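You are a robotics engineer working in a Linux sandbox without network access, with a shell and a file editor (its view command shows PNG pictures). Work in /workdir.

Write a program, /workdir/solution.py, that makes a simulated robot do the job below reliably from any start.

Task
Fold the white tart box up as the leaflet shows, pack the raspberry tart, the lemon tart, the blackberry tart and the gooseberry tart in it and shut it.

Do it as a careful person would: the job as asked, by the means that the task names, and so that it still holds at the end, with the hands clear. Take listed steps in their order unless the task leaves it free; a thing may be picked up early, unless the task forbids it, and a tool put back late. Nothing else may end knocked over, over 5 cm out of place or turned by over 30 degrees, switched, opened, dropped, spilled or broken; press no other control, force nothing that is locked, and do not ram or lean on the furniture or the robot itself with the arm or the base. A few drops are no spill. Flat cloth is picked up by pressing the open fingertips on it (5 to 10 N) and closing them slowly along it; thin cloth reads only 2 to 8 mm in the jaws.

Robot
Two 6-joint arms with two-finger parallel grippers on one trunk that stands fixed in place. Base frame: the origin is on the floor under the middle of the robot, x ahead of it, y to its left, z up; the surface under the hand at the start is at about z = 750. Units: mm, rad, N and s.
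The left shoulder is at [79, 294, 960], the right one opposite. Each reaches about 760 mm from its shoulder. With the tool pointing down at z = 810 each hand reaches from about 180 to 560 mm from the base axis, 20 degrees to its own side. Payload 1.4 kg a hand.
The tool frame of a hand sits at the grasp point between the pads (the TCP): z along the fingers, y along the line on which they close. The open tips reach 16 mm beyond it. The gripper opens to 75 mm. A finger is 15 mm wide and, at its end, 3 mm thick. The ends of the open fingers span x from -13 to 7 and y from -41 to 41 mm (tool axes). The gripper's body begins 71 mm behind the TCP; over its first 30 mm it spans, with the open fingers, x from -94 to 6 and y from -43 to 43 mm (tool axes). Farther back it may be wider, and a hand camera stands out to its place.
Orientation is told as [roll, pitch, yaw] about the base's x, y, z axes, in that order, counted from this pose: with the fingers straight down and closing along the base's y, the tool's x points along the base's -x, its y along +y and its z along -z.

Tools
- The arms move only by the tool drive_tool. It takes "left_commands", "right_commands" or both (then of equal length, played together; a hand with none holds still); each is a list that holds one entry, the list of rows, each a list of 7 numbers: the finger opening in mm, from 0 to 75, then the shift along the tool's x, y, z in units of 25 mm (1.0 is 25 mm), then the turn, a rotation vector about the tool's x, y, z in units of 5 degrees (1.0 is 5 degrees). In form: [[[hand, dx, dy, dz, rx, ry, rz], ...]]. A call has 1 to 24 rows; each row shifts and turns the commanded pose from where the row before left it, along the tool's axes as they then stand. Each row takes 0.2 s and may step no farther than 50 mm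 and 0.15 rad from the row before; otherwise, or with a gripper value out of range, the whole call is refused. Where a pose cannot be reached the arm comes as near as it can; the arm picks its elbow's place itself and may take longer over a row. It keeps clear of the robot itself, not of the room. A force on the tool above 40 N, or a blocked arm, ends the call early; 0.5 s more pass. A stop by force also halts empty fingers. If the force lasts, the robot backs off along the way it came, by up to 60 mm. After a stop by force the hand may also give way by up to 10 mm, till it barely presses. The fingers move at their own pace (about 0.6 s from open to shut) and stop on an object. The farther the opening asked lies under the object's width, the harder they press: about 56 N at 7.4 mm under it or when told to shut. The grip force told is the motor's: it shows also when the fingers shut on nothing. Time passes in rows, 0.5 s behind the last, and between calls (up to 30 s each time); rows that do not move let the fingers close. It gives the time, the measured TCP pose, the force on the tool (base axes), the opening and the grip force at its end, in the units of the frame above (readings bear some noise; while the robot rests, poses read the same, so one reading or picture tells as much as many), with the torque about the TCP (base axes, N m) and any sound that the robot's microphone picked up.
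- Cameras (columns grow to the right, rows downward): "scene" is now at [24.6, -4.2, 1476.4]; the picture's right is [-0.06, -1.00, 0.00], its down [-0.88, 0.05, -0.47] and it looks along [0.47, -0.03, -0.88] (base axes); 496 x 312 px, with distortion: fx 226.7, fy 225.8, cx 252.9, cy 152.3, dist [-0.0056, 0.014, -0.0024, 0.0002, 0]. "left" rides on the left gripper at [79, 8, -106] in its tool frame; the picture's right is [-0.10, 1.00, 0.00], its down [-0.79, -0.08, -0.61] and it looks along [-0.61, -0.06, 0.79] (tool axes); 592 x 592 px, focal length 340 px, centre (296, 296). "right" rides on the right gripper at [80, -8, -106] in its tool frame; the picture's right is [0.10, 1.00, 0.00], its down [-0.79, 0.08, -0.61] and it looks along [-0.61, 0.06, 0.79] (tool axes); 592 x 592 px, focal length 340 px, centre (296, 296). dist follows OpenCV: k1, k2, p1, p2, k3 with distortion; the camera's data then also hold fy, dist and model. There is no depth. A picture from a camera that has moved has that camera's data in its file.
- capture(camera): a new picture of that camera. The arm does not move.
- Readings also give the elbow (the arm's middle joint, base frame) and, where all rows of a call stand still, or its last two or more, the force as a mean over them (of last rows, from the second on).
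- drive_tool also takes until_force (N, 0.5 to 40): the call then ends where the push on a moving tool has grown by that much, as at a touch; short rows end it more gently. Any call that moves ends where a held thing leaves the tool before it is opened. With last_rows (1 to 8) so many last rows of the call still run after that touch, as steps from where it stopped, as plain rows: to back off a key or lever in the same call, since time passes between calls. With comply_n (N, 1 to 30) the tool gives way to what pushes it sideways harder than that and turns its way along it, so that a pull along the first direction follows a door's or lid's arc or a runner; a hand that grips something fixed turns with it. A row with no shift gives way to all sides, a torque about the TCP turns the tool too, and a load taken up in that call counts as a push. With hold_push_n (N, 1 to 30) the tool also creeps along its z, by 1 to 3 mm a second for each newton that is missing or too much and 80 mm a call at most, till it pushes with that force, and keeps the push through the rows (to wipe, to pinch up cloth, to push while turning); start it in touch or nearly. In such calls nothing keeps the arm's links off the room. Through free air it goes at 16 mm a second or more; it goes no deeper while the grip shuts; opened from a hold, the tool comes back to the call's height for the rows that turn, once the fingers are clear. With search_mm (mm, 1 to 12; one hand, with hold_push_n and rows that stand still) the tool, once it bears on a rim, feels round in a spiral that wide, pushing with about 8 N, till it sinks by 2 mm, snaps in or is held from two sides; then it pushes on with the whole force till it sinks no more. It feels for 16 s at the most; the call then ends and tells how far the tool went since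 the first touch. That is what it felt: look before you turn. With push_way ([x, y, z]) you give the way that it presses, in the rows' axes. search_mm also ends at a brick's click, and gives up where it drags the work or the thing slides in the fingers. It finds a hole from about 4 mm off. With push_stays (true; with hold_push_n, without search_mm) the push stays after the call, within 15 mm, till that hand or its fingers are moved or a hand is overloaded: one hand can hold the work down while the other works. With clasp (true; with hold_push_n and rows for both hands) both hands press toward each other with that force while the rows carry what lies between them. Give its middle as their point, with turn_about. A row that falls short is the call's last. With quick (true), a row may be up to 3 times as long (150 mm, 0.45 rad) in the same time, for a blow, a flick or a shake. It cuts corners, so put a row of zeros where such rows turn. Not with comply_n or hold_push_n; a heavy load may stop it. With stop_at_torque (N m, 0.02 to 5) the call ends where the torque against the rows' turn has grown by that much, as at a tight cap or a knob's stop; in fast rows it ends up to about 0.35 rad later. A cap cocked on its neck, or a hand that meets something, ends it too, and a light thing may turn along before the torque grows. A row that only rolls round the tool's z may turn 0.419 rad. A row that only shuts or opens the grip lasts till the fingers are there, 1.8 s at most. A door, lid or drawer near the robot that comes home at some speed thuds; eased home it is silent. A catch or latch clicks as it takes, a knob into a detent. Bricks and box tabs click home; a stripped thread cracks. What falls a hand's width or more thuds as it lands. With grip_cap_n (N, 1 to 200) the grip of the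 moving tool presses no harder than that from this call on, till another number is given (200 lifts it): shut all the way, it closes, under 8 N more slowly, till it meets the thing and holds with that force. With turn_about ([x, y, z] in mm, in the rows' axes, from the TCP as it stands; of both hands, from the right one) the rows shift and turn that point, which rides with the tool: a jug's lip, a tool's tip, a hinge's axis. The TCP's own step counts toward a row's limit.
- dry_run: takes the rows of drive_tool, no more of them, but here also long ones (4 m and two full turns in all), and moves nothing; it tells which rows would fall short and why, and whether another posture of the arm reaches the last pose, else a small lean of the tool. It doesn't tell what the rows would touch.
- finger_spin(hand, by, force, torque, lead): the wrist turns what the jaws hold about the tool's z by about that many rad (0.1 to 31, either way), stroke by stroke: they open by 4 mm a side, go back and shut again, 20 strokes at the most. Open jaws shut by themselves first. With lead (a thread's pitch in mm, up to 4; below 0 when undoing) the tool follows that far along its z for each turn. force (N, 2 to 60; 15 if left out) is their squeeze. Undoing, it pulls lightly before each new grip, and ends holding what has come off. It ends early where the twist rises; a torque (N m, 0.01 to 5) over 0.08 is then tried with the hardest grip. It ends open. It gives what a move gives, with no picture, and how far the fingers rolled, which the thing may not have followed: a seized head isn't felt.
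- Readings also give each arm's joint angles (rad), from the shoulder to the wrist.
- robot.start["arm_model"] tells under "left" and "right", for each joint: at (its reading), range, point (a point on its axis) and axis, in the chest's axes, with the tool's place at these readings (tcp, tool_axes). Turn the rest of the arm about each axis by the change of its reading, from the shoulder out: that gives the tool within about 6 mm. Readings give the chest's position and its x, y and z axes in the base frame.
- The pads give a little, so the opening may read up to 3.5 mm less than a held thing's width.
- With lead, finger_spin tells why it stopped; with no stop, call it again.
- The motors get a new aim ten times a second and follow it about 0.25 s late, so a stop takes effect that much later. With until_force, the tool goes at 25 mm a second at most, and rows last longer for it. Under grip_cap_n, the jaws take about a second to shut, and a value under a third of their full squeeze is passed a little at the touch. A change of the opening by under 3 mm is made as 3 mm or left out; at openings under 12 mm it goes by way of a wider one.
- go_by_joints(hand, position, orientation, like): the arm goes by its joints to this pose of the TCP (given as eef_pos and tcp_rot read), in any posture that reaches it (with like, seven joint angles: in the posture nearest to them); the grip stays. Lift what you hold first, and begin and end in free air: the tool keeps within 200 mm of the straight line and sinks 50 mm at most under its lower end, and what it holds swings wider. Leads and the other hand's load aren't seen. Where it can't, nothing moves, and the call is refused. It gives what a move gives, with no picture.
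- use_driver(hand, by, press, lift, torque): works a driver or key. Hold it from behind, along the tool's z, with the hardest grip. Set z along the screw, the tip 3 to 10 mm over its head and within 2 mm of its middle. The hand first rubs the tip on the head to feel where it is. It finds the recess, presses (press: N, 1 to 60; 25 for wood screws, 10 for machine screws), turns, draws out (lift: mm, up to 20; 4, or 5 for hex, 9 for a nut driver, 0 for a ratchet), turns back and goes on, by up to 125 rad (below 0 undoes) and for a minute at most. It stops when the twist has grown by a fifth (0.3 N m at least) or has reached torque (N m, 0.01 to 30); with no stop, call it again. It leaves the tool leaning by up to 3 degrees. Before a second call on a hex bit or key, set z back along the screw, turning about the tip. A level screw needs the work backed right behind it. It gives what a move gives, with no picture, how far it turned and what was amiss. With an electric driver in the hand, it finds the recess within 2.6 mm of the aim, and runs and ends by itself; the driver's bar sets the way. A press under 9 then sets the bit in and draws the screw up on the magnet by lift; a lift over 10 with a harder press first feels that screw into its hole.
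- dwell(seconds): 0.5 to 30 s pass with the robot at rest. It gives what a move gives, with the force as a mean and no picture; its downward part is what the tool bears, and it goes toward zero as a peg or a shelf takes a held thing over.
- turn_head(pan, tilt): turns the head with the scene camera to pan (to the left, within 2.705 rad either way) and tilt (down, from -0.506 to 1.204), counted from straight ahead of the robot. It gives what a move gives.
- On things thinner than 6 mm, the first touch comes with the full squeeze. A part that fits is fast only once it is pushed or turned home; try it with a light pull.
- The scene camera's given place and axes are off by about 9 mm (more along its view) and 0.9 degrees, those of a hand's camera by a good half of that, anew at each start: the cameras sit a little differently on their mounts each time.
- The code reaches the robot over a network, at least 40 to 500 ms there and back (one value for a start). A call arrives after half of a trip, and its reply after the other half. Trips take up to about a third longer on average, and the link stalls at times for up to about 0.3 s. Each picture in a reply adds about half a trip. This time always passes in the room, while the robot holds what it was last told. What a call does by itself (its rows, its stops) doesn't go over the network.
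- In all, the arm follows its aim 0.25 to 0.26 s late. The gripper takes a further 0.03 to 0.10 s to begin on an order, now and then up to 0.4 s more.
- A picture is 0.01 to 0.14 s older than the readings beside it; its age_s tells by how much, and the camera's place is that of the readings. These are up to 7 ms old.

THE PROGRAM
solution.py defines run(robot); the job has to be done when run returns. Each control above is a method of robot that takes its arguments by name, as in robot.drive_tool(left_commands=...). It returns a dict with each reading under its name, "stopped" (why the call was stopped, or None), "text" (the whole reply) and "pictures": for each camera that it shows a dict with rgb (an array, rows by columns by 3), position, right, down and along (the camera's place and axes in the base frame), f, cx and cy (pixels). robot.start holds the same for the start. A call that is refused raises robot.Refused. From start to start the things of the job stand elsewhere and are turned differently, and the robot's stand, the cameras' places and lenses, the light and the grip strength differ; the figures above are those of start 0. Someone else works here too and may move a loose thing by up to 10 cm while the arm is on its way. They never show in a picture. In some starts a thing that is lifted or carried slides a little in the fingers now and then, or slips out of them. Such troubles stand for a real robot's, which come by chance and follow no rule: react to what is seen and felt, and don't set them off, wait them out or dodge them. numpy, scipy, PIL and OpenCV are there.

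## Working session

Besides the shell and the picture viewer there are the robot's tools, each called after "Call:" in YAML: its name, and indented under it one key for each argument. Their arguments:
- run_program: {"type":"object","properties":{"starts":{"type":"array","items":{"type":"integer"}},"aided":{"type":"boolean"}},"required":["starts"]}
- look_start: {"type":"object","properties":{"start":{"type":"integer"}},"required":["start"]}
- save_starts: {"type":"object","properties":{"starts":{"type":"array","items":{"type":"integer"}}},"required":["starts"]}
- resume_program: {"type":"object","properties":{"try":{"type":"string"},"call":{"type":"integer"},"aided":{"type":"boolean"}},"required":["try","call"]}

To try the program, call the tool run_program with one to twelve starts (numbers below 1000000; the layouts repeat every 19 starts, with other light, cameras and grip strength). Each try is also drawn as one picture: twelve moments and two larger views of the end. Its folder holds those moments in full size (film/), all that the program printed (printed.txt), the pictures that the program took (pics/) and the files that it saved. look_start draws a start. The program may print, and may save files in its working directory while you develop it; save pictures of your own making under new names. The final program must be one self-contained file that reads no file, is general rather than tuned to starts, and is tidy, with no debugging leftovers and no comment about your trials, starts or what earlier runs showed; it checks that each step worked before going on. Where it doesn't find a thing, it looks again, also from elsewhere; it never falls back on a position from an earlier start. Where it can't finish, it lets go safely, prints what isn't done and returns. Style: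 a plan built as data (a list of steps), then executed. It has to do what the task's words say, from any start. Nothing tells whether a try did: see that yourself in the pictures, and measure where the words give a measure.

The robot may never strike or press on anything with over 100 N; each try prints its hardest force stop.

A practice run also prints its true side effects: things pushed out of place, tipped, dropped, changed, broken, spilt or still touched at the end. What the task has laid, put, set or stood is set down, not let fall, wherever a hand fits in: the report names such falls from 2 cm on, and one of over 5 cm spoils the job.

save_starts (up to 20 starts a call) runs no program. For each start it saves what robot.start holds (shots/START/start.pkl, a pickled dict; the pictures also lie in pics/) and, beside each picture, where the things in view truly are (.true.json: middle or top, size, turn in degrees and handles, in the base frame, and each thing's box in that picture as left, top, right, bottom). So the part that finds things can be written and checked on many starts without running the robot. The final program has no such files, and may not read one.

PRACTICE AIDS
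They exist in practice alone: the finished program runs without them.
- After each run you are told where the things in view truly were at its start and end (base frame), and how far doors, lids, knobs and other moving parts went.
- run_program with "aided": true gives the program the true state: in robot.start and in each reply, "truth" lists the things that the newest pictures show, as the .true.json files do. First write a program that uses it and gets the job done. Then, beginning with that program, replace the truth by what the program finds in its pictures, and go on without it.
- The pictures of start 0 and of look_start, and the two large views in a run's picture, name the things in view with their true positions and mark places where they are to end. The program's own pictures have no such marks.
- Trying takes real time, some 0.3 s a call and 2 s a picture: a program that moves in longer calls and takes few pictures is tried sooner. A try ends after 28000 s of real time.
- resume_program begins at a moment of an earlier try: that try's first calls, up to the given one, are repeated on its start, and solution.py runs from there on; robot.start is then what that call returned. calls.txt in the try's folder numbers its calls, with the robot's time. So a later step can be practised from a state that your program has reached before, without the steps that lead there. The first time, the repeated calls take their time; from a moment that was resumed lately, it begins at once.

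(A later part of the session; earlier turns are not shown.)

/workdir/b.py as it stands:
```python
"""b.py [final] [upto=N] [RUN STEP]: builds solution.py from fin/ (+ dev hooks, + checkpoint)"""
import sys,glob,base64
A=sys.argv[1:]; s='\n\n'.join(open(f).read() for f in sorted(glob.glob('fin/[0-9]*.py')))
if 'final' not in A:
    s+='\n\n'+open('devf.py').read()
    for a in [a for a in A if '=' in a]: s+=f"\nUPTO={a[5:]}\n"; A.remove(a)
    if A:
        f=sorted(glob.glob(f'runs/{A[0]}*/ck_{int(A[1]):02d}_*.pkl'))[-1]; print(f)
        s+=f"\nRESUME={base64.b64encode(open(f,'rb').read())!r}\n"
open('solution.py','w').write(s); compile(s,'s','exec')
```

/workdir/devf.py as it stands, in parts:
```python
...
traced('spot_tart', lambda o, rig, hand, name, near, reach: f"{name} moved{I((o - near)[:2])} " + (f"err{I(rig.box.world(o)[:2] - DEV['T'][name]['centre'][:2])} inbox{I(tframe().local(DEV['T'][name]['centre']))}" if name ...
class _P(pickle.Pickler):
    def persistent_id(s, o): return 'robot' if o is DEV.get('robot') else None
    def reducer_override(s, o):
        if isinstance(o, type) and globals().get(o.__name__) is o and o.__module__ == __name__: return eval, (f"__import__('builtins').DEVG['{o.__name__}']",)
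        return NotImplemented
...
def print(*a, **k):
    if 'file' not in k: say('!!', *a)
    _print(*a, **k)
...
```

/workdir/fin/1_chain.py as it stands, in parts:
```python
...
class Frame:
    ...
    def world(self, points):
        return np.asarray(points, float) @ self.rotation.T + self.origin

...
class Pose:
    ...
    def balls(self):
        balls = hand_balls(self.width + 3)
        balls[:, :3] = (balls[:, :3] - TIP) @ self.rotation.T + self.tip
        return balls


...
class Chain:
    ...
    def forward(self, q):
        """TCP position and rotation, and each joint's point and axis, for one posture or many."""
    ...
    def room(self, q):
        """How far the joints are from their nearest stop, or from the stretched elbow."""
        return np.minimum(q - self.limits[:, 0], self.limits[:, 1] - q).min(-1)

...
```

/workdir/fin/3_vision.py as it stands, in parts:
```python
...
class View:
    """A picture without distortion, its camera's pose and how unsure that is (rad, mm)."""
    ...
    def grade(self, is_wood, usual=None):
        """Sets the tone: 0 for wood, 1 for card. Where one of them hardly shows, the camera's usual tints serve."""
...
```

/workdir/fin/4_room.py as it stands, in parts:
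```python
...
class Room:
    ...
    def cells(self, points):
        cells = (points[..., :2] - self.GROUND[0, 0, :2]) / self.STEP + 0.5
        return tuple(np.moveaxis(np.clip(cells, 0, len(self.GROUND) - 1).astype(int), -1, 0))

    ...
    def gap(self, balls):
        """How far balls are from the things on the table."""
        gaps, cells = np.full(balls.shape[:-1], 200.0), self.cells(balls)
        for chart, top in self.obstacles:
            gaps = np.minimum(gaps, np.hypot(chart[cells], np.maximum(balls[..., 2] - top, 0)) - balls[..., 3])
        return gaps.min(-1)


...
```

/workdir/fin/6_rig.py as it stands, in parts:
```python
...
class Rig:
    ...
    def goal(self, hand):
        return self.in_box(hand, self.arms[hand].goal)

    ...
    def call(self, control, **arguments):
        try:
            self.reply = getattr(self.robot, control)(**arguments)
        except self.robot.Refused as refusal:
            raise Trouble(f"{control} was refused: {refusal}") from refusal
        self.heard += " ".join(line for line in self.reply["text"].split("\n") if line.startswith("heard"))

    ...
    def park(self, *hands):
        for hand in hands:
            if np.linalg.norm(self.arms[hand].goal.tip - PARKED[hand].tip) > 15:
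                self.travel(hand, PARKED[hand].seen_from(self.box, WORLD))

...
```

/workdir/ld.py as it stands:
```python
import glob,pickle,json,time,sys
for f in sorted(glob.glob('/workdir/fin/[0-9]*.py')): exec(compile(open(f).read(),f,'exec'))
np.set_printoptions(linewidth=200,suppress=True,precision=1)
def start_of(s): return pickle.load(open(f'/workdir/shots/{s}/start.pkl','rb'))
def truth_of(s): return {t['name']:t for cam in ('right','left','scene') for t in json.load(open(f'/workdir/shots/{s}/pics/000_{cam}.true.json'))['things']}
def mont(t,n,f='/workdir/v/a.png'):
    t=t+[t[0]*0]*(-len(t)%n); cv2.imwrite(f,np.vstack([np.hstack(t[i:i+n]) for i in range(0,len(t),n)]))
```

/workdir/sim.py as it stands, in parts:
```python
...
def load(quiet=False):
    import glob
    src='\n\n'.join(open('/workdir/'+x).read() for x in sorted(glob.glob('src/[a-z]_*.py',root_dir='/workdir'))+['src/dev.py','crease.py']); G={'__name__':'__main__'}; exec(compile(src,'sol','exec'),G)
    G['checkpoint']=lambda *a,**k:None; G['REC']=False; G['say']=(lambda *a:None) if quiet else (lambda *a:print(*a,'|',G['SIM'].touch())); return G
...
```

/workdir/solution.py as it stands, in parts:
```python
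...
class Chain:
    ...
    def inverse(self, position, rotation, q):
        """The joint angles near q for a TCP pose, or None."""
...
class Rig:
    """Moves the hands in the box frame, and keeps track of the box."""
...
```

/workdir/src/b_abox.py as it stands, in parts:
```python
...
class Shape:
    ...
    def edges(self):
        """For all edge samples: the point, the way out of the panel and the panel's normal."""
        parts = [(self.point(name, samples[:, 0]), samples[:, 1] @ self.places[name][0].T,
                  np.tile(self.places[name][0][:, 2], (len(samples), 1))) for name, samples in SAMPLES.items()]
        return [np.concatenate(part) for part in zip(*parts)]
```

Call:
run_program:
  starts: [14]
  aided: true

```text
start 14: the program ran to its end; ended at 0 s after 0 calls; force stops 0; side effects: none; picture: runs/083_start14/film.png
truly, at the start (base frame, mm): white tart box middle [350.0, -206.0, 751.0], turned 161.0 degrees; raspberry tart middle [378.0, 179.0, 763.0], turned -114.0 degrees; white tart box inside top [349.0, -208.0, 753.0], turned 161.0 degrees; lemon tart middle [343.0, 100.0, 763.0], turned -114.0 degrees; blackberry tart middle [456.0, 145.0, 763.0], turned -114.0 degrees; gooseberry tart middle [422.0, 66.0, 763.0], turned -114.0 degrees; small baking sheet middle [400.0, 123.0, 755.0], turned -114.0 degrees; white tart box right front ear middle [284.0, -59.0, 751.0], turned to -0.0 degrees (shut 90.0, open 0.0); white tart box right side middle [245.0, -170.0, 751.0], turned to 0.0 degrees (shut 90.0, open 0.0); white tart box front wall middle [388.0, -96.0, 751.0], turned to -0.0 degrees (shut 90.0, open 0.0); white tart box wall top middle [397.0, -70.0, 751.0], turned to -0.0 degrees (shut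 90.0, open 0.0); white tart box inner wall middle [406.0, -44.0, 751.0], turned to 0.0 degrees (shut 90.0, open 0.0); white tart box right back ear middle [207.0, -279.0, 751.0], turned to 0.0 degrees (shut 90.0, open 0.0); white tart box left front ear middle [493.0, -131.0, 751.0], turned to -0.0 degrees (shut 90.0, open 0.0); white tart box left side middle [455.0, -242.0, 751.0], turned to 0.0 degrees (shut 90.0, open 0.0); white tart box back wall middle [312.0, -316.0, 751.0], turned to -0.0 degrees (shut 90.0, open 0.0)
truly, at the end (base frame, mm): white tart box middle [350.0, -206.0, 751.0], turned 161.0 degrees; raspberry tart middle [378.0, 179.0, 763.0], turned -114.0 degrees; white tart box inside top [349.0, -208.0, 753.0], turned 161.0 degrees; lemon tart middle [343.0, 100.0, 763.0], turned -114.0 degrees; blackberry tart middle [456.0, 145.0, 763.0], turned -114.0 degrees; gooseberry tart middle [422.0, 66.0, 763.0], turned -114.0 degrees; small baking sheet middle [400.0, 123.0, 755.0], turned -114.0 degrees; white tart box right front ear middle [284.0, -59.0, 751.0], turned to -0.0 degrees (shut 90.0, open 0.0); white tart box right side middle [245.0, -170.0, 751.0], turned to 0.0 degrees (shut 90.0, open 0.0); white tart box front wall middle [388.0, -96.0, 751.0], turned to -0.0 degrees (shut 90.0, open 0.0); white tart box wall top middle [397.0, -70.0, 751.0], turned to -0.0 degrees (shut 90.0, open 0.0); white tart box inner wall middle [406.0, -44.0, 751.0], turned to 0.0 degrees (shut 90.0, open 0.0); white tart box right back ear middle [207.0, -279.0, 751.0], turned to 0.0 degrees (shut 90.0, open 0.0); white tart box left front ear middle [493.0, -131.0, 751.0], turned to -0.0 degrees (shut 90.0, open 0.0); white tart box left side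 middle [455.0, -242.0, 751.0], turned to 0.0 degrees (shut 90.0, open 0.0); white tart box back wall middle [312.0, -316.0, 751.0], turned to -0.0 degrees (shut 90.0, open 0.0)
truly, parts that move: white tart box right front ear turns from 90 (shut) to 0 (open) degrees: -0 at the start, -0 to -0 on the way, -0 at the end; white tart box right side turns from 90 (shut) to 0 (open) degrees: 0 at the start, 0 to 0 on the way, 0 at the end; white tart box front wall turns from 90 (shut) to 0 (open) degrees: -0 at the start, -0 to -0 on the way, -0 at the end; white tart box wall top turns from 90 (shut) to 0 (open) degrees: -0 at the start, -0 to -0 on the way, -0 at the end; white tart box inner wall turns from 90 (shut) to 0 (open) degrees: 0 at the start, 0 to 0 on the way, 0 at the end; white tart box right back ear turns from 90 (shut) to 0 (open) degrees: 0 at the start, 0 to 0 on the way, 0 at the end; white tart box left front ear turns from 90 (shut) to 0 (open) degrees: -0 at the start, -0 to -0 on the way, -0 at the end; white tart box left side turns from 90 (shut) to 0 (open) degrees: 0 at the start, 0 to 0 on the way, 0 at the end
```

```bash
cd /workdir; cat runs/083*/log.txt; cat runs/083*/printed.txt
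```

```text
!! CRASH Traceback (most recent call last):
  File "solution.py", line 2131, in run
    try: _run(robot)
         ~~~~^^^^^^^
  File "solution.py", line 2017, in run
    if not carry_out(rig, step):
           ~~~~~~~~~^^^^^^^^^^^
  File "solution.py", line 2115, in carry_out
    i = DEV['step'] = PLAN0.index(step); checkpoint(rig, i); say(f"== {i} {step.name} #{DEV['n']} t{rig.reply['t']:.0f}", tstate())
                                         ~~~~~~~~~~^^^^^^^^
  File "solution.py", line 2111, in checkpoint
    f = io.BytesIO(); _P(f).dump((r, {k: v for k, v in DEV.items() if k not in ('robot', 'view')}))
                      ~~~~~~~~~~^^^^^^^^^^^^^^^^^^^^^^^^^^^^^^^^^^^^^^^^^^^^^^^^^^^^^^^^^^^^^^^^^^^
_pickle.PicklingError: Can't pickle <class '<run_path>.Rig'>: import of module '<run_path>' failed

== end #0 t0 B[350,-206,-19] 
```

```bash
cd /workdir; python3 - <<'E'
s=open('devf.py').read()
s=s.replace("if isinstance(o, type) and globals().get(o.__name__) is o and o.__module__ == __name__: return eval, (f\"__import__('builtins').DEVG['{o.__name__}']\",)",
"if isinstance(o, type) and _CLS.get(o.__name__) is o: return eval, (f\"__import__('builtins').DEVG['_CLS']['{o.__name__}']\",)")
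s=s.replace("class _P(pickle.Pickler):","_CLS = {k: v for k, v in globals().items() if isinstance(v, type) and v.__module__ == Rig.__module__}\nclass _P(pickle.Pickler):")
open('devf.py','w').write(s)
E
python3 b.py upto=2
cat > smoke.py <<'E'
"""smoke.py START: runs solution.py on a still robot that only has the start pictures (typo check)"""
import sys,os,pickle,runpy,numpy as np
from scipy.spatial.transform import Rotation as R
os.makedirs('/tmp/sm',exist_ok=True); os.chdir('/tmp/sm'); os.system('rm -f log.txt rec.pkl ck_*')
G=runpy.run_path('/workdir/solution.py')
st=pickle.load(open(f'/workdir/shots/{sys.argv[1]}/start.pkl','rb'))
class Robot:
    class Refused(Exception): pass
    def __init__(s):
        s.start=st; s.r=dict(st); s.r['text']=''; s.r['stopped']=None
        s.ch={h:G['Chain'](st,h) for h in G['HANDS']}
    def drive_tool(s,**k):
        r=s.r=dict(s.r)
        for h in G['HANDS']:
            for row in k.get(h+'_commands',[[]])[0]:
                p,m=G['read_pose'](r,h); p=p+m@np.array(row[1:4])*25; m=m@G['turn'](np.radians(5)*np.array(row[4:]))
                q=np.array(r[h+'_joint angles']); q[G['Chain'].JOINTS]=s.ch[h].inverse(p,m,q[G['Chain'].JOINTS])
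                r[h+'_joint angles']=q; r[h+'_eef_pos']=p; r[h+'_tcp_rot']=R.from_matrix(m@G['DOWN']).as_euler('xyz'); r[h+'_width']=row[0]
        return r
    def __getattr__(s,n): return lambda **k: s.r
G['run'](Robot()); print(open('log.txt').read()[-3000:])
E
python3 smoke.py 14
```

```text
find the blank and the tarts: the blank and the four tarts are not all to be seen
find the blank and the tarts: the blank and the four tarts are not all to be seen
find the blank and the tarts: the blank and the four tarts are not all to be seen
find the blank and the tarts: the blank and the four tarts are not all to be seen
Not done: find the blank and the tarts; learn the arms' errors
== 0 find the blank and the tarts #0 t0 
 #1 l g[-170,500,180] e[0,2,0] w75.0 G0 F[0,0,-1] 
 #2 r g[-170,-300,180] e[0,-2,0] w75.0 G0 F[0,0,0] 
= #4 scene r260 share0.97 len912 moved[-68,-114,-20] [332,-214,-20]
* find_tarts l[330,84] g[408,51] sheet[400,58] 
= #6 scene r260 share0.97 len900 moved[0,-1,0] [332,-215,-20]
* find_tarts l[330,84] g[408,51] sheet[400,58] 
= #8 scene r260 share0.97 len900 moved[0,0,0] [332,-215,-20]
* find_tarts l[330,84] g[408,51] sheet[400,58] 
!! find the blank and the tarts: the blank and the four tarts are not all to be seen
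= #10 scene r260 share0.97 len904 moved[0,0,0] [332,-215,-20]
* find_tarts l[330,84] g[408,51] sheet[400,58] 
= #12 scene r260 share0.97 len908 moved[0,0,0] [332,-215,-20]
* find_tarts l[330,84] g[408,51] sheet[400,58] 
= #14 scene r260 share0.97 len900 moved[0,0,0] [332,-215,-20]
* find_tarts l[330,84] g[408,51] sheet[400,58] 
!! find the blank and the tarts: the blank and the four tarts are not all to be seen
= #16 scene r260 share0.97 len904 moved[0,0,0] [332,-215,-20]
* find_tarts l[330,84] g[408,51] sheet[400,58] 
= #18 scene r260 share0.97 len904 moved[0,0,0] [332,-215,-20]
* find_tarts l[330,84] g[408,51] sheet[400,58] 
= #20 scene r260 share0.97 len904 moved[0,0,0] [332,-215,-20]
* find_tarts l[330,84] g[408,51] sheet[400,58] 
!! find the blank and the tarts: the blank and the four tarts are not all to be seen
= #22 scene r260 share0.97 len900 moved[0,0,0] [332,-215,-20]
* find_tarts l[330,84] g[408,51] sheet[400,58] 
= #24 scene r260 share0.97 len904 moved[0,0,0] [332,-215,-20]
* find_tarts l[330,84] g[408,51] sheet[400,58] 
= #26 scene r260 share0.97 len900 moved[0,0,0] [332,-215,-20]
* find_tarts l[330,84] g[408,51] sheet[400,58] 
!! find the blank and the tarts: the blank and the four tarts are not all to be seen
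!! Not done: find the blank and the tarts; learn the arms' errors
== end #26 t0 
```

Call:
run_program:
  starts: [14,8,15]
  aided: true

```text
start 14: the program crashed; ended at 9 s after 4 calls; force stops 0; side effects: none; picture: runs/084_start14/film.png
truly, at the start (base frame, mm): white tart box middle [350.0, -206.0, 751.0], turned 161.0 degrees; raspberry tart middle [378.0, 179.0, 763.0], turned -114.0 degrees; white tart box inside top [349.0, -208.0, 753.0], turned 161.0 degrees; lemon tart middle [343.0, 100.0, 763.0], turned -114.0 degrees; blackberry tart middle [456.0, 145.0, 763.0], turned -114.0 degrees; gooseberry tart middle [422.0, 66.0, 763.0], turned -114.0 degrees; small baking sheet middle [400.0, 123.0, 755.0], turned -114.0 degrees; white tart box right front ear middle [284.0, -59.0, 751.0], turned to -0.0 degrees (shut 90.0, open 0.0); white tart box right side middle [245.0, -170.0, 751.0], turned to 0.0 degrees (shut 90.0, open 0.0); white tart box front wall middle [388.0, -96.0, 751.0], turned to -0.0 degrees (shut 90.0, open 0.0); white tart box wall top middle [397.0, -70.0, 751.0], turned to -0.0 degrees (shut 90.0, open 0.0); white tart box inner wall middle [406.0, -44.0, 751.0], turned to 0.0 degrees (shut 90.0, open 0.0); white tart box right back ear middle [207.0, -279.0, 751.0], turned to 0.0 degrees (shut 90.0, open 0.0); white tart box left front ear middle [493.0, -131.0, 751.0], turned to -0.0 degrees (shut 90.0, open 0.0); white tart box left side middle [455.0, -242.0, 751.0], turned to 0.0 degrees (shut 90.0, open 0.0); white tart box back wall middle [312.0, -316.0, 751.0], turned to -0.0 degrees (shut 90.0, open 0.0)
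truly, at the end (base frame, mm): white tart box middle [350.0, -206.0, 751.0], turned 161.0 degrees; raspberry tart middle [378.0, 179.0, 763.0], turned -114.0 degrees; white tart box inside top [349.0, -208.0, 753.0], turned 161.0 degrees; lemon tart middle [343.0, 100.0, 763.0], turned -114.0 degrees; blackberry tart middle [456.0, 145.0, 763.0], turned -114.0 degrees; gooseberry tart middle [422.0, 66.0, 763.0], turned -114.0 degrees; white tart box lid middle [276.0, -421.0, 751.0], turned to -0.0 degrees (shut 90.0, open 0.0); white tart box right lid wing middle [179.0, -391.0, 751.0], turned to 0.0 degrees (shut 90.0, open 0.0); white tart box lid flap middle [241.0, -521.0, 751.0], turned to 0.0 degrees (shut 90.0, open 0.0); white tart box back wall middle [312.0, -316.0, 751.0], turned to -0.0 degrees (shut 90.0, open 0.0); white tart box right back ear middle [207.0, -279.0, 751.0], turned to 0.0 degrees (shut 90.0, open 0.0); white tart box left lid wing middle [370.0, -457.0, 751.0], turned to 0.0 degrees (shut 90.0, open 0.0); white tart box left back ear middle [417.0, -352.0, 751.0], turned to 0.0 degrees (shut 90.0, open 0.0); white tart box right side middle [245.0, -170.0, 751.0], turned to 0.0 degrees (shut 90.0, open 0.0); white tart box left side middle [455.0, -242.0, 751.0], turned to 0.0 degrees (shut 90.0, open 0.0); small baking sheet middle [400.0, 123.0, 755.0], turned -114.0 degrees
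truly, parts that move: white tart box right front ear turns from 90 (shut) to 0 (open) degrees: -0 at the start, -0 to -0 on the way, -0 at the end; white tart box right side turns from 90 (shut) to 0 (open) degrees: 0 at the start, 0 to 0 on the way, 0 at the end; white tart box front wall turns from 90 (shut) to 0 (open) degrees: -0 at the start, -0 to -0 on the way, -0 at the end; white tart box wall top turns from 90 (shut) to 0 (open) degrees: -0 at the start, -0 to -0 on the way, -0 at the end; white tart box inner wall turns from 90 (shut) to 0 (open) degrees: 0 at the start, 0 to 0 on the way, 0 at the end; white tart box right back ear turns from 90 (shut) to 0 (open) degrees: 0 at the start, 0 to 0 on the way, 0 at the end; white tart box left front ear turns from 90 (shut) to 0 (open) degrees: -0 at the start, -0 to -0 on the way, -0 at the end; white tart box left side turns from 90 (shut) to 0 (open) degrees: 0 at the start, 0 to 0 on the way, 0 at the end
Traceback (most recent call last):
  File "solution.py", line 2136, in run
    say(f"== end #{DEV['n']} t{rig.reply['t']:.0f}", tstate())
                               ~~~~~~~~~^^^^^
KeyError: 't'

start 8: the program crashed; ended at 10 s after 4 calls; force stops 0; side effects: none; picture: runs/084_start8/film.png
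truly, at the start (base frame, mm): white tart box middle [319.0, -92.0, 751.0], turned -150.0 degrees; raspberry tart middle [418.0, 313.0, 763.0], turned -164.0 degrees; white tart box inside top [320.0, -94.0, 753.0], turned -150.0 degrees; lemon tart middle [335.0, 289.0, 763.0], turned -164.0 degrees; blackberry tart middle [442.0, 230.0, 763.0], turned -164.0 degrees; gooseberry tart middle [359.0, 206.0, 763.0], turned -164.0 degrees; small baking sheet middle [388.0, 260.0, 755.0], turned -164.0 degrees; white tart box front wall middle [261.0, 8.0, 751.0], turned to -0.0 degrees (shut 90.0, open 0.0); white tart box wall top middle [247.0, 33.0, 751.0], turned to -0.0 degrees (shut 90.0, open 0.0); white tart box right side middle [223.0, -148.0, 751.0], turned to 0.0 degrees (shut 90.0, open 0.0); white tart box right front ear middle [164.0, -46.0, 751.0], turned to -0.0 degrees (shut 90.0, open 0.0); white tart box inner wall middle [234.0, 56.0, 751.0], turned to 0.0 degrees (shut 90.0, open 0.0); white tart box left side middle [416.0, -37.0, 751.0], turned to 0.0 degrees (shut 90.0, open 0.0); white tart box left front ear middle [357.0, 65.0, 751.0], turned to -0.0 degrees (shut 90.0, open 0.0); white tart box back wall middle [377.0, -193.0, 751.0], turned to -0.0 degrees (shut 90.0, open 0.0); white tart box right back ear middle [281.0, -248.0, 751.0], turned to 0.0 degrees (shut 90.0, open 0.0)
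truly, at the end (base frame, mm): white tart box middle [319.0, -92.0, 751.0], turned -150.0 degrees; raspberry tart middle [418.0, 313.0, 763.0], turned -164.0 degrees; white tart box inside top [320.0, -94.0, 753.0], turned -150.0 degrees; lemon tart middle [335.0, 289.0, 763.0], turned -164.0 degrees; blackberry tart middle [442.0, 230.0, 763.0], turned -164.0 degrees; gooseberry tart middle [359.0, 206.0, 763.0], turned -164.0 degrees; white tart box right lid wing middle [347.0, -343.0, 751.0], turned to 0.0 degrees (shut 90.0, open 0.0); white tart box right back ear middle [281.0, -248.0, 751.0], turned to 0.0 degrees (shut 90.0, open 0.0); small baking sheet middle [388.0, 260.0, 755.0], turned -164.0 degrees; white tart box lid middle [433.0, -289.0, 751.0], turned to 0.0 degrees (shut 90.0, open 0.0); white tart box back wall middle [377.0, -193.0, 751.0], turned to -0.0 degrees (shut 90.0, open 0.0); white tart box lid flap middle [486.0, -382.0, 751.0], turned to 0.0 degrees (shut 90.0, open 0.0); white tart box right side middle [223.0, -148.0, 751.0], turned to 0.0 degrees (shut 90.0, open 0.0); white tart box left lid wing middle [522.0, -242.0, 751.0], turned to 0.0 degrees (shut 90.0, open 0.0); white tart box inner wall middle [234.0, 56.0, 751.0], turned to 0.0 degrees (shut 90.0, open 0.0); white tart box left front ear middle [357.0, 65.0, 751.0], turned to -0.0 degrees (shut 90.0, open 0.0)
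truly, parts that move: white tart box front wall turns from 90 (shut) to 0 (open) degrees: -0 at the start, -0 to -0 on the way, -0 at the end; white tart box wall top turns from 90 (shut) to 0 (open) degrees: -0 at the start, -0 to -0 on the way, -0 at the end; white tart box right side turns from 90 (shut) to 0 (open) degrees: 0 at the start, 0 to 0 on the way, 0 at the end; white tart box right front ear turns from 90 (shut) to 0 (open) degrees: -0 at the start, -0 to -0 on the way, -0 at the end; white tart box inner wall turns from 90 (shut) to 0 (open) degrees: 0 at the start, 0 to 0 on the way, 0 at the end; white tart box left side turns from 90 (shut) to 0 (open) degrees: 0 at the start, 0 to 0 on the way, 0 at the end; white tart box left front ear turns from 90 (shut) to 0 (open) degrees: -0 at the start, -0 to -0 on the way, -0 at the end; white tart box back wall turns from 90 (shut) to 0 (open) degrees: -0 at the start, -0 to -0 on the way, -0 at the end
Traceback (most recent call last):
  File "solution.py", line 2136, in run
    say(f"== end #{DEV['n']} t{rig.reply['t']:.0f}", tstate())
                               ~~~~~~~~~^^^^^
KeyError: 't'

start 15: the program crashed; ended at 8 s after 4 calls; force stops 0; side effects: none; picture: runs/084_start15/film.png
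truly, at the start (base frame, mm): white tart box middle [446.0, -288.0, 751.0], turned -176.0 degrees; raspberry tart middle [290.0, 58.0, 763.0], turned -29.0 degrees; white tart box inside top [446.0, -290.0, 753.0], turned -176.0 degrees; lemon tart middle [365.0, 16.0, 763.0], turned -29.0 degrees; blackberry tart middle [331.0, 133.0, 763.0], turned -29.0 degrees; gooseberry tart middle [406.0, 92.0, 763.0], turned -29.0 degrees; small baking sheet middle [348.0, 75.0, 755.0], turned -29.0 degrees; white tart box right side middle [335.0, -297.0, 751.0], turned to 0.0 degrees (shut 90.0, open 0.0); white tart box right front ear middle [326.0, -180.0, 751.0], turned to -0.0 degrees (shut 90.0, open 0.0); white tart box inner wall middle [433.0, -117.0, 751.0], turned to 0.0 degrees (shut 90.0, open 0.0); white tart box front wall middle [437.0, -173.0, 751.0], turned to -0.0 degrees (shut 90.0, open 0.0); white tart box wall top middle [435.0, -145.0, 751.0], turned to -0.0 degrees (shut 90.0, open 0.0); white tart box right back ear middle [344.0, -412.0, 751.0], turned to 0.0 degrees (shut 90.0, open 0.0); white tart box back wall middle [455.0, -404.0, 751.0], turned to -0.0 degrees (shut 90.0, open 0.0); white tart box left side middle [557.0, -280.0, 751.0], turned to 0.0 degrees (shut 90.0, open 0.0); white tart box left front ear middle [548.0, -163.0, 751.0], turned to -0.0 degrees (shut 90.0, open 0.0)
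truly, at the end (base frame, mm): white tart box middle [446.0, -288.0, 751.0], turned -176.0 degrees; raspberry tart middle [290.0, 58.0, 763.0], turned -29.0 degrees; white tart box inside top [446.0, -290.0, 753.0], turned -176.0 degrees; lemon tart middle [365.0, 16.0, 763.0], turned -29.0 degrees; blackberry tart middle [331.0, 133.0, 763.0], turned -29.0 degrees; gooseberry tart middle [406.0, 92.0, 763.0], turned -29.0 degrees; white tart box right back ear middle [344.0, -412.0, 751.0], turned to 0.0 degrees (shut 90.0, open 0.0); white tart box right side middle [335.0, -297.0, 751.0], turned to 0.0 degrees (shut 90.0, open 0.0); white tart box right lid wing middle [362.0, -526.0, 751.0], turned to 0.0 degrees (shut 90.0, open 0.0); white tart box back wall middle [455.0, -404.0, 751.0], turned to -0.0 degrees (shut 90.0, open 0.0); white tart box right front ear middle [326.0, -180.0, 751.0], turned to -0.0 degrees (shut 90.0, open 0.0); white tart box lid middle [463.0, -515.0, 751.0], turned to 0.0 degrees (shut 90.0, open 0.0); white tart box front wall middle [437.0, -173.0, 751.0], turned to -0.0 degrees (shut 90.0, open 0.0); white tart box lid flap middle [471.0, -621.0, 751.0], turned to 0.0 degrees (shut 90.0, open 0.0); white tart box wall top middle [435.0, -145.0, 751.0], turned to -0.0 degrees (shut 90.0, open 0.0); white tart box left back ear middle [565.0, -396.0, 751.0], turned to 0.0 degrees (shut 90.0, open 0.0)
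truly, parts that move: white tart box right side turns from 90 (shut) to 0 (open) degrees: 0 at the start, 0 to 0 on the way, 0 at the end; white tart box right front ear turns from 90 (shut) to 0 (open) degrees: -0 at the start, -0 to -0 on the way, -0 at the end; white tart box inner wall turns from 90 (shut) to 0 (open) degrees: 0 at the start, 0 to 0 on the way, 0 at the end; white tart box front wall turns from 90 (shut) to 0 (open) degrees: -0 at the start, -0 to -0 on the way, -0 at the end; white tart box wall top turns from 90 (shut) to 0 (open) degrees: -0 at the start, -0 to -0 on the way, -0 at the end; white tart box right back ear turns from 90 (shut) to 0 (open) degrees: 0 at the start, 0 to 0 on the way, 0 at the end; white tart box back wall turns from 90 (shut) to 0 (open) degrees: -0 at the start, -0 to -0 on the way, -0 at the end; white tart box left side turns from 90 (shut) to 0 (open) degrees: 0 at the start, 0 to 0 on the way, 0 at the end
Traceback (most recent call last):
  File "solution.py", line 2136, in run
    say(f"== end #{DEV['n']} t{rig.reply['t']:.0f}", tstate())
                               ~~~~~~~~~^^^^^
KeyError: 't'
```

```bash
cd /workdir; cat > L <<'E'
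#!/bin/bash
# L PATTERN [grep -v regex] [tail]: logs of runs
for d in $(ls -d /workdir/runs/${1}*); do echo "--- $(basename $d)"; grep -vE "${2:-^ #}" $d/log.txt | tail -n ${3:-60} | cut -c1-${W:-170}; done
E
chmod +x L; ./L 08[4-6]
```

```text
--- 084_start14
== 0 find the blank and the tarts #0 t0 B[350,-206,-19] 
!! CRASH turn _carry_out(rig, step)
  File "solution.py", line 2002, in carry_out
    step.action(rig, *step.arguments)
    ~~~~~~~~~~~^^^^^^^^^^^^^^^^^^^^^^
  File "solution.py", line 1396, in find_things
    find_tarts(rig, rig.survey(reach=260, swing=swing))
                    ~~~~~~~~~~^^^^^^^^^^^^^^^^^^^^^^^^
  File "solution.py", line 1145, in survey
    view = self.view("scene")
  File "solution.py", line 2069, in view
    v = _view(self, camera); DEV['view'] = v
  File "solution.py", line 1093, in view
    view.hide(self.arms[hand].cover(self.joints(hand), self.width(hand)))
                                    ~~~~~~~~~~~^^^^^^
  File "solution.py", line 962, in joints
    q = arm.joints(self.reply)
  File "solution.py", line 803, in joints
    q = np.array(reply[self.hand + "_joint angles"])[Chain.JOINTS]
                 ~~~~~^^^^^^^^^^^^^^^^^^^^^^^^^^^^^
KeyError: 'left_joint angles'

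--- 084_start15
== 0 find the blank and the tarts #0 t0 B[446,-288,4] 
!! CRASH urn _carry_out(rig, step)
  File "solution.py", line 2002, in carry_out
    step.action(rig, *step.arguments)
    ~~~~~~~~~~~^^^^^^^^^^^^^^^^^^^^^^
  File "solution.py", line 1396, in find_things
    find_tarts(rig, rig.survey(reach=260, swing=swing))
                    ~~~~~~~~~~^^^^^^^^^^^^^^^^^^^^^^^^
  File "solution.py", line 1145, in survey
    view = self.view("scene")
  File "solution.py", line 2069, in view
    v = _view(self, camera); DEV['view'] = v
  File "solution.py", line 1093, in view
    view.hide(self.arms[hand].cover(self.joints(hand), self.width(hand)))
                                    ~~~~~~~~~~~^^^^^^
  File "solution.py", line 962, in joints
    q = arm.joints(self.reply)
  File "solution.py", line 803, in joints
    q = np.array(reply[self.hand + "_joint angles"])[Chain.JOINTS]
                 ~~~~~^^^^^^^^^^^^^^^^^^^^^^^^^^^^^
KeyError: 'right_joint angles'

--- 084_start8
== 0 find the blank and the tarts #0 t0 B[319,-92,30] 
!! CRASH turn _carry_out(rig, step)
  File "solution.py", line 2002, in carry_out
    step.action(rig, *step.arguments)
    ~~~~~~~~~~~^^^^^^^^^^^^^^^^^^^^^^
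  File "solution.py", line 1396, in find_things
    find_tarts(rig, rig.survey(reach=260, swing=swing))
                    ~~~~~~~~~~^^^^^^^^^^^^^^^^^^^^^^^^
  File "solution.py", line 1145, in survey
    view = self.view("scene")
  File "solution.py", line 2069, in view
    v = _view(self, camera); DEV['view'] = v
  File "solution.py", line 1093, in view
    view.hide(self.arms[hand].cover(self.joints(hand), self.width(hand)))
                                    ~~~~~~~~~~~^^^^^^
  File "solution.py", line 962, in joints
    q = arm.joints(self.reply)
  File "solution.py", line 803, in joints
    q = np.array(reply[self.hand + "_joint angles"])[Chain.JOINTS]
                 ~~~~~^^^^^^^^^^^^^^^^^^^^^^^^^^^^^
KeyError: 'left_joint angles'
```

```bash
cd /workdir; python3 - <<'E'
s=open('fin/6_rig.py').read()
s=s.replace("self.reply = getattr(self.robot, control)(**arguments)","self.reply = {**self.reply, **getattr(self.robot, control)(**arguments)}")
open('fin/6_rig.py','w').write(s)
E
python3 b.py upto=2
```

```text
(no output)
```

Call:
run_program:
  starts: [14]
  aided: true

```text
start 14: the program ran to its end; ended at 61 s after 34 calls; force stops 0; side effects: none; picture: runs/085_start14/film.png
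truly, at the start (base frame, mm): white tart box middle [350.0, -206.0, 751.0], turned 161.0 degrees; raspberry tart middle [378.0, 179.0, 763.0], turned -114.0 degrees; white tart box inside top [349.0, -208.0, 753.0], turned 161.0 degrees; lemon tart middle [343.0, 100.0, 763.0], turned -114.0 degrees; blackberry tart middle [456.0, 145.0, 763.0], turned -114.0 degrees; gooseberry tart middle [422.0, 66.0, 763.0], turned -114.0 degrees; small baking sheet middle [400.0, 123.0, 755.0], turned -114.0 degrees; white tart box right front ear middle [284.0, -59.0, 751.0], turned to -0.0 degrees (shut 90.0, open 0.0); white tart box right side middle [245.0, -170.0, 751.0], turned to 0.0 degrees (shut 90.0, open 0.0); white tart box front wall middle [388.0, -96.0, 751.0], turned to -0.0 degrees (shut 90.0, open 0.0); white tart box wall top middle [397.0, -70.0, 751.0], turned to -0.0 degrees (shut 90.0, open 0.0); white tart box inner wall middle [406.0, -44.0, 751.0], turned to 0.0 degrees (shut 90.0, open 0.0); white tart box right back ear middle [207.0, -279.0, 751.0], turned to 0.0 degrees (shut 90.0, open 0.0); white tart box left front ear middle [493.0, -131.0, 751.0], turned to -0.0 degrees (shut 90.0, open 0.0); white tart box left side middle [455.0, -242.0, 751.0], turned to 0.0 degrees (shut 90.0, open 0.0); white tart box back wall middle [312.0, -316.0, 751.0], turned to -0.0 degrees (shut 90.0, open 0.0)
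truly, at the end (base frame, mm): white tart box middle [350.0, -206.0, 751.0], turned 161.0 degrees; raspberry tart middle [378.0, 179.0, 763.0], turned -114.0 degrees; white tart box inside top [349.0, -208.0, 753.0], turned 161.0 degrees; lemon tart middle [343.0, 100.0, 763.0], turned -114.0 degrees; blackberry tart middle [456.0, 145.0, 763.0], turned -114.0 degrees; gooseberry tart middle [422.0, 66.0, 763.0], turned -114.0 degrees; white tart box lid middle [276.0, -421.0, 751.0], turned to -0.0 degrees (shut 90.0, open 0.0); white tart box right lid wing middle [179.0, -391.0, 751.0], turned to 0.0 degrees (shut 90.0, open 0.0); white tart box back wall middle [312.0, -316.0, 751.0], turned to -0.0 degrees (shut 90.0, open 0.0); white tart box lid flap middle [241.0, -521.0, 751.0], turned to 0.0 degrees (shut 90.0, open 0.0); white tart box right back ear middle [207.0, -279.0, 751.0], turned to 0.0 degrees (shut 90.0, open 0.0); white tart box left lid wing middle [370.0, -457.0, 751.0], turned to 0.0 degrees (shut 90.0, open 0.0); white tart box left back ear middle [417.0, -352.0, 751.0], turned to 0.0 degrees (shut 90.0, open 0.0); white tart box right side middle [245.0, -170.0, 751.0], turned to 0.0 degrees (shut 90.0, open 0.0); white tart box left side middle [455.0, -242.0, 751.0], turned to 0.0 degrees (shut 90.0, open 0.0); small baking sheet middle [400.0, 123.0, 755.0], turned -114.0 degrees
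truly, parts that move: white tart box right front ear turns from 90 (shut) to 0 (open) degrees: -0 at the start, -0 to -0 on the way, -0 at the end; white tart box right side turns from 90 (shut) to 0 (open) degrees: 0 at the start, 0 to 0 on the way, 0 at the end; white tart box front wall turns from 90 (shut) to 0 (open) degrees: -0 at the start, -0 to -0 on the way, -0 at the end; white tart box wall top turns from 90 (shut) to 0 (open) degrees: -0 at the start, -0 to -0 on the way, -0 at the end; white tart box inner wall turns from 90 (shut) to 0 (open) degrees: 0 at the start, 0 to 0 on the way, 0 at the end; white tart box right back ear turns from 90 (shut) to 0 (open) degrees: 0 at the start, 0 to 0 on the way, 0 at the end; white tart box left front ear turns from 90 (shut) to 0 (open) degrees: -0 at the start, -0 to -0 on the way, -0 at the end; white tart box left side turns from 90 (shut) to 0 (open) degrees: 0 at the start, 0 to 0 on the way, 0 at the end
The box is folded, packed and shut.
```

```bash
cd /workdir; ./L 085 '^$'
```

```text
--- 085_start14
== 0 find the blank and the tarts #0 t0 B[350,-206,-19] 
 #1 l g[-170,500,180] e[0,0,1] w74.9 G0 F[4,2,2] B[350,-206,-19] 
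 #2 r g[-170,-300,180] e[-2,1,1] w74.9 G0 F[4,-1,2] B[350,-206,-19] 
= #4 scene r260 share1.00 len1064 moved[-68,-114,-20] err[-18,-8,-1] cam[0,0,-1]
* find_tarts r[-15,-14] l[2,-10] b[-15,-16] g[-14,-12] sheet[405,125] 
== 1 learn the arms' errors #4 t9 B[350,-206,-19] 
= #5 scene r140 share0.99 len1064 moved[0,0,0] err[-19,-8,-1] cam[0,0,-1]
 #6 r g[57,-197,62] e[-3,1,-1] w74.9 G0 F[1,1,2] B[350,-206,-19] 
 #8 r g[-21,51,58] e[0,1,0] w74.9 G0 F[-2,-2,1] B[350,-206,-19] 
 #10 r g[17,37,74] e[-4,-1,-1] w74.9 G0 F[3,2,-1] B[350,-206,-19] 
 #12 r g[39,-142,61] e[1,0,-2] w74.9 G0 F[3,0,0] B[350,-206,-19] 
 #14 r g[54,71,77] e[-1,2,0] w74.9 G0 F[-4,-4,0] B[350,-206,-19] 
 #16 r g[9,127,57] e[-3,-4,-2] w74.9 G0 F[1,3,-2] B[350,-206,-19] 
 #18 r g[-33,-209,180] e[1,1,-2] w74.9 G0 F[0,1,-3] B[350,-206,-19] 
 #20 l g[11,56,55] e[0,2,-3] w74.9 G0 F[-5,4,1] B[350,-206,-19] 
 #22 l g[3,109,72] e[4,-1,-2] w74.9 G0 F[0,0,-3] B[350,-206,-19] 
 #24 l g[-43,75,61] e[-3,2,-3] w74.9 G0 F[5,-5,-1] B[350,-206,-19] 
 #26 l g[-4,58,56] e[1,0,0] w74.9 G0 F[-5,4,0] B[350,-206,-19] 
 #28 l g[-67,-18,57] e[4,-1,1] w74.9 G0 F[-8,7,1] B[350,-206,-19] 
 #30 l g[27,171,57] e[-5,1,-4] w74.9 G0 F[5,-1,-2] B[350,-206,-19] 
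 #32 l g[-304,544,180] e[3,2,-1] w74.9 G0 F[2,1,1] B[350,-206,-19] 
= #33 scene r140 share0.99 len1052 moved[0,1,0] err[-18,-8,-1] cam[0,0,-1]
* fit_errors moved[21,7,0] err[ 2.6 -1.1 -0.4] left n4 rms0.7 tipsTrue right n6 rms0.6 tipsTrue 
= #34 scene r10 share1.00 len1132 moved[-1,0,0] err[1,-1,0] cam[0,0,-1]
* find_tarts r[3,-5] l[5,8] b[0,-7] g[1,-3] sheet[420,135] 
!! The box is folded, packed and shut.
== end #34 t60 B[350,-206,-19] 
```

```bash
cd /workdir; cat > dry.py <<'E'
"""dry.py RUN STEP [upto]: plays the plan from a checkpoint on an ideal robot with ideal sight (planner check)"""
import sys,os,glob,pickle,base64,time,numpy as np,types
from scipy.spatial.transform import Rotation as R
run,step=sys.argv[1],int(sys.argv[2]); ck=sorted(glob.glob(f'/workdir/runs/{run}*/ck_{step:02d}_*.pkl'))[-1]
src='\n\n'.join(open(f).read() for f in sorted(glob.glob('/workdir/fin/[0-9]*.py')))+'\n\n'+open('/workdir/devf.py').read()
d=f'/tmp/dry{os.getpid()}'; os.makedirs(d); os.chdir(d); open('s.py','w').write(src)
G={'__name__':'sol'}; exec(compile(src,d+'/s.py','exec'),G); G['RESUME']=base64.b64encode(open(ck,'rb').read()); G['UPTO']=int(sys.argv[3]) if len(sys.argv)>3 else 99
G['checkpoint']=lambda *a:None; G['dump']=lambda o:None; G['tstate']=lambda:''; G['_print']=lambda *a,**k:print(*a,**k) if 'file' in k else None
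S={}; Rig=G['_Rig']
def call(rig,control,**k):
    S['rig']=rig; r=rig.reply=dict(rig.reply); r['text']=''; r['stopped']=None; G['DEV']['n']+=1; r['t']+=0.8+k.get('seconds',0)
    rig.heard+='click'
    for h in G['HANDS']:
        for row in k.get(h+'_commands',[[]])[0]:
            assert np.linalg.norm(row[1:4])*25<=50 and np.linalg.norm(row[4:])*np.radians(5)<=.15,row
            r['t']+=.2; r[h+'_width']=max(row[0],52 if rig.arms[h].cap==4 else 2.5 if rig.arms[h].cap==200 else 65); r[h+'_gripper_force']=53
_go=G['_go']
def go(rig,h,*a,**k):
    _go(rig,h,*a,**k); arm=rig.arms[h]; r=rig.reply; q=np.array(r[h+'_joint angles']); q[G['Chain'].JOINTS]=arm.q
    p,m=arm.chain.forward(arm.q)[:2]; r[h+'_joint angles']=q; r[h+'_eef_pos']=p; r[h+'_tcp_rot']=R.from_matrix(m@G['DOWN']).as_euler('xyz')
    o=rig.arms[G['OTHER'][h]]; b=arm.balls(arm.q,arm.goal.width); g=G['gap_between'](b,o.balls(o.q,o.goal.width)); room=np.degrees(arm.chain.room(arm.q)); bg=G['body_gap'](b[:-7]); rg=rig.room.gap(b)
    if g<25 or room<1.5 or bg<28 or (rg<5 and G['DEV']['step'] not in range(13,17)): G['say'](f"! tight {h} arms{g:.0f} joints{room:.1f} body{bg:.0f} things{rg:.0f} at{G['I'](rig.goal(h).tip)}")
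G['_go']=go; Rig.call=call
Rig.sight=lambda *a,**k:None
def survey(rig,*a,**k): rig.park(*G['HANDS'])
Rig.survey=survey
G['find_tarts']=lambda rig,v:rig.tarts.update() or [rig.tarts.pop(n,None) for n in rig.packed]
G['spot_tart']=lambda rig,h,n,near,reach:near
t=time.time(); G['run'](types.SimpleNamespace(start={})); 
print(''.join(l[:int(os.environ.get('W',150))].rstrip()+'\n' for l in open('log.txt') if not l.startswith(' #')),'cpu',round(time.time()-t)); os.system(f'rm -r {d}')
E
python3 dry.py 085 2
```

```text
== 2 stand one side up #34 t60
* choose right comfort60 cost0 far side al0 lean0 f1
* choose right comfort60 cost-17 far side al0 lean0 f1
* best_place [351,-207,-19]->[351,-207,-19] hint(385, -230, -10) worth[20] space0
* take_side_to right comfort56 cost0 far side al0 lean0 f1
== 3 stand the other side up #63 t153
* best_place [351,-207,-19]->[351,-207,-19] hint(385, -225, -10) worth[20] space0
* choose right comfort35 cost0 near side al0 lean0 f-1
* best_place [351,-207,-19]->[351,-207,-19] hint(385, -225, -10) worth[20] space0
* choose right comfort35 cost-17 near side al0 lean0 f-1
* best_place [351,-207,-19]->[351,-207,-19] hint(360, -215, -20) worth[17] space0
* take_side_to right comfort19 cost2 near side al45 lean-30 f-1
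== 4 turn the four ears in #94 t261
* best_place [351,-207,-19]->[390,-260,0] hint(390, -260, 0) worth[20,20,20,20,20] space92
* choose right comfort62 cost0 far side al0 lean0 f1
* choose right comfort23 cost0 far front ear al8 lean90 f-1
* beside left comfort17 cost2 z[64,-37,-67] x[-50,-87,0] at[-55,174,4] gap79
* choose right comfort48 cost0 far back ear al-8 lean-90 f1
* beside left comfort17 cost-6 z[64,-37,-67] x[-50,-87,0] at[-55,174,4] gap199
* choose right comfort78 cost0 near back ear al8 lean90 f1
* beside left comfort17 cost-6 z[64,-37,-67] x[-50,-87,0] at[-55,174,4] gap149
* choose right comfort76 cost0 near front ear al-8 lean-90 f-1
* beside left comfort14 cost2 z[-19,-72,-67] x[-97,26,0] at[55,174,4] gap57
! tight left arms341 joints23.6 body236 things3 at[55,174,44]
! tight left arms350 joints24.2 body232 things3 at[55,174,20]
! tight left arms356 joints24.1 body231 things3 at[55,174,4]
! tight left arms77 joints23.4 body237 things3 at[55,174,50]
== 5 raise the front wall #149 t433
* best_place [390,-260,0]->[390,-260,0] hint(390, -275, 5) worth[15] space92
* take_side_to right comfort18 cost2 near side al20 lean-40 f-1
== 6 lock the inner wall #161 t473
* best_place [390,-260,0]->[380,-185,6] hint(380, -185, -10) worth[20,20] space45
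* choose right comfort55 cost0 far side al0 lean0 f1
* beside right comfort68 cost6 z[0,50,-87] x[-100,0,0] at[0,-45,3] gap60
== 7 raise the back wall #204 t572
* best_place [380,-185,6]->[380,-100,-10] hint(380, -100, -10) worth[19] space42
* take_side_to right comfort21 cost1 near side al0 lean20 f-1
== 8 fold the flap in #217 t619
* best_place [380,-100,-10]->[380,-100,-10] hint(410, -170, 12) worth[19] space42
* choose right comfort24 cost1 flap al0 lean36 f1
== 9 start the near wing #227 t656
* best_place [380,-100,-10]->[470,-145,12] hint(410, -170, 12) worth[19] space27 3s
* choose right comfort73 cost0 near side al0 lean0 f-1
* choose right comfort20 cost1 near wing al5 lean-24 f1
== 10 fold the near wing in #243 t706
* best_place [470,-145,12]->[420,-160,-56] hint(420, -110, -40) worth[15] space19
* choose right comfort71 cost0 near side al0 lean0 f-1
* choose right comfort22 cost5 near wing al30 lean-12 f-1
== 11 start the far wing #259 t752
* best_place [420,-160,-56]->[420,-160,-56] hint(420, -110, -40) worth[16] space19
* choose right comfort20 cost3 far wing al-30 lean60 f1
! travel gap right 3
== 12 fold the far wing in #269 t788
* best_place [420,-160,-56]->[390,-185,-32] hint(420, -110, -40) worth[8] space37
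* choose right comfort45 cost0 far side al0 lean0 f1
* choose right comfort16 cost9 far wing al-30 lean0 f1
== 13 pack the raspberry tart #284 t830
* best_route right comfort-1 cost7 z[45,12,-88] x[-85,-23,-47] at[37,-37,11]
== 14 pack the lemon tart #300 t865
* best_route right comfort2 cost2 z[0,0,-100] x[-100,0,0] at[-38,-38,12]
== 15 pack the blackberry tart #315 t900
* best_route right comfort-1 cost8 z[42,42,-81] x[-57,-57,-59] at[37,34,12]
== 16 pack the gooseberry tart #330 t936
* best_route right comfort-0 cost3 z[0,0,-100] x[-71,71,0] at[-37,34,12]
== 17 shut the lid #345 t969
* best_place [390,-185,-32]->[435,-115,-24] hint(420, -140, 0) worth[19,17,19,20] space37
* choose right comfort75 cost0 near side al0 lean0 f-1
* choose left comfort31 cost3 z[26,-41,-88] x[-97,-11,-23] at[0,60,115]
* beside right comfort25 cost1 z[0,59,-81] x[-71,57,42] at[0,16,109] gap34
* beside left comfort24 cost1 z[0,-71,-71] x[0,71,-71] at[0,96,34] gap75
* beside right comfort103 cost0 z[0,42,-91] x[0,-91,-42] at[0,-97,38] gap82
!! The box is folded, packed and shut.
== end #380 t1071
 cpu 24
```

```bash
cd /workdir; ls runs/085*/; tail -3 runs/085*/calls.txt; python3 b.py upto=5 085 2
cat > rm.py <<'E'
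"""rm.py RUN.. : last scene view + room map of the newest checkpoint"""
exec(open('/workdir/ld.py').read())
import io,zlib,builtins
builtins.DEVG={'_CLS':{k:v for k,v in globals().items() if isinstance(v,type)}}
class U(pickle.Unpickler):
    def persistent_load(s,p): return None
def ck(run,step='*'): return U(io.BytesIO(zlib.decompress(open(sorted(glob.glob(f'/workdir/runs/{run}*/ck_{step}_*.pkl'))[-1],'rb').read()))).load()[0]
def recs(run):
    f=open(sorted(glob.glob(f'/workdir/runs/{run}*/rec.pkl'))[-1],'rb'); o=[]
    while True:
        try: o.append(pickle.load(f))
        except EOFError: return o
def view_of(r):
    v=View(dict(f=r['focal'],cx=r['centre'][0],cy=r['centre'][1],rgb=cv2.imdecode(r['png'],1),position=r['pose'][0],right=r['pose'][1][:,0],down=r['pose'][1][:,1],along=r['pose'][1][:,2]))
    n=v.hidden.size; v.hidden=np.unpackbits(r['hidden'])[:n].reshape(v.hidden.shape)>0; b=np.unpackbits(r['backed'])[:n].reshape(v.hidden.shape)>0
    v.back=lambda f:None; v.backed=b; v.grade(None,r['usual']); return v
def room_pic(room,box=None,shape=None):
    m=np.zeros(room.bare.shape+(3,),np.uint8); m[room.depth>0]=(60,110,160); m[room.bare]=(90,160,220)
    for chart,top in room.obstacles: m[chart==0]=(0,0,255) if top>800 else (0,200,0)
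    if box is not None: m[room.cells(box.world(shape.edges()[0]))]=255
    return cv2.resize(m[60:230,20:280][::-1,::-1],(496,312),interpolation=cv2.INTER_NEAREST)
if __name__=='__main__' and len(sys.argv)>1 and sys.argv[0].endswith('rm.py'):
    T=[]
    for run in sys.argv[1:]:
        rig=ck(run); r=[r for r in recs(run) if r.get('camera')=='scene'][-1]
        T+=[cv2.imdecode(r['png'],1)[...,::-1],room_pic(rig.room,rig.box,rig.shape)]
    mont(T,2)
E
python3 rm.py 085
```

```text
calls.txt
ck_00_0.pkl
ck_01_4.pkl
ck_02_34.pkl
film
film.png
log.txt
pics
printed.txt
rec.pkl
solution.py
32 59.6 s drive_tool
33 59.6 s capture
34 60.6 s capture
runs/085_start14/ck_02_34.pkl
```

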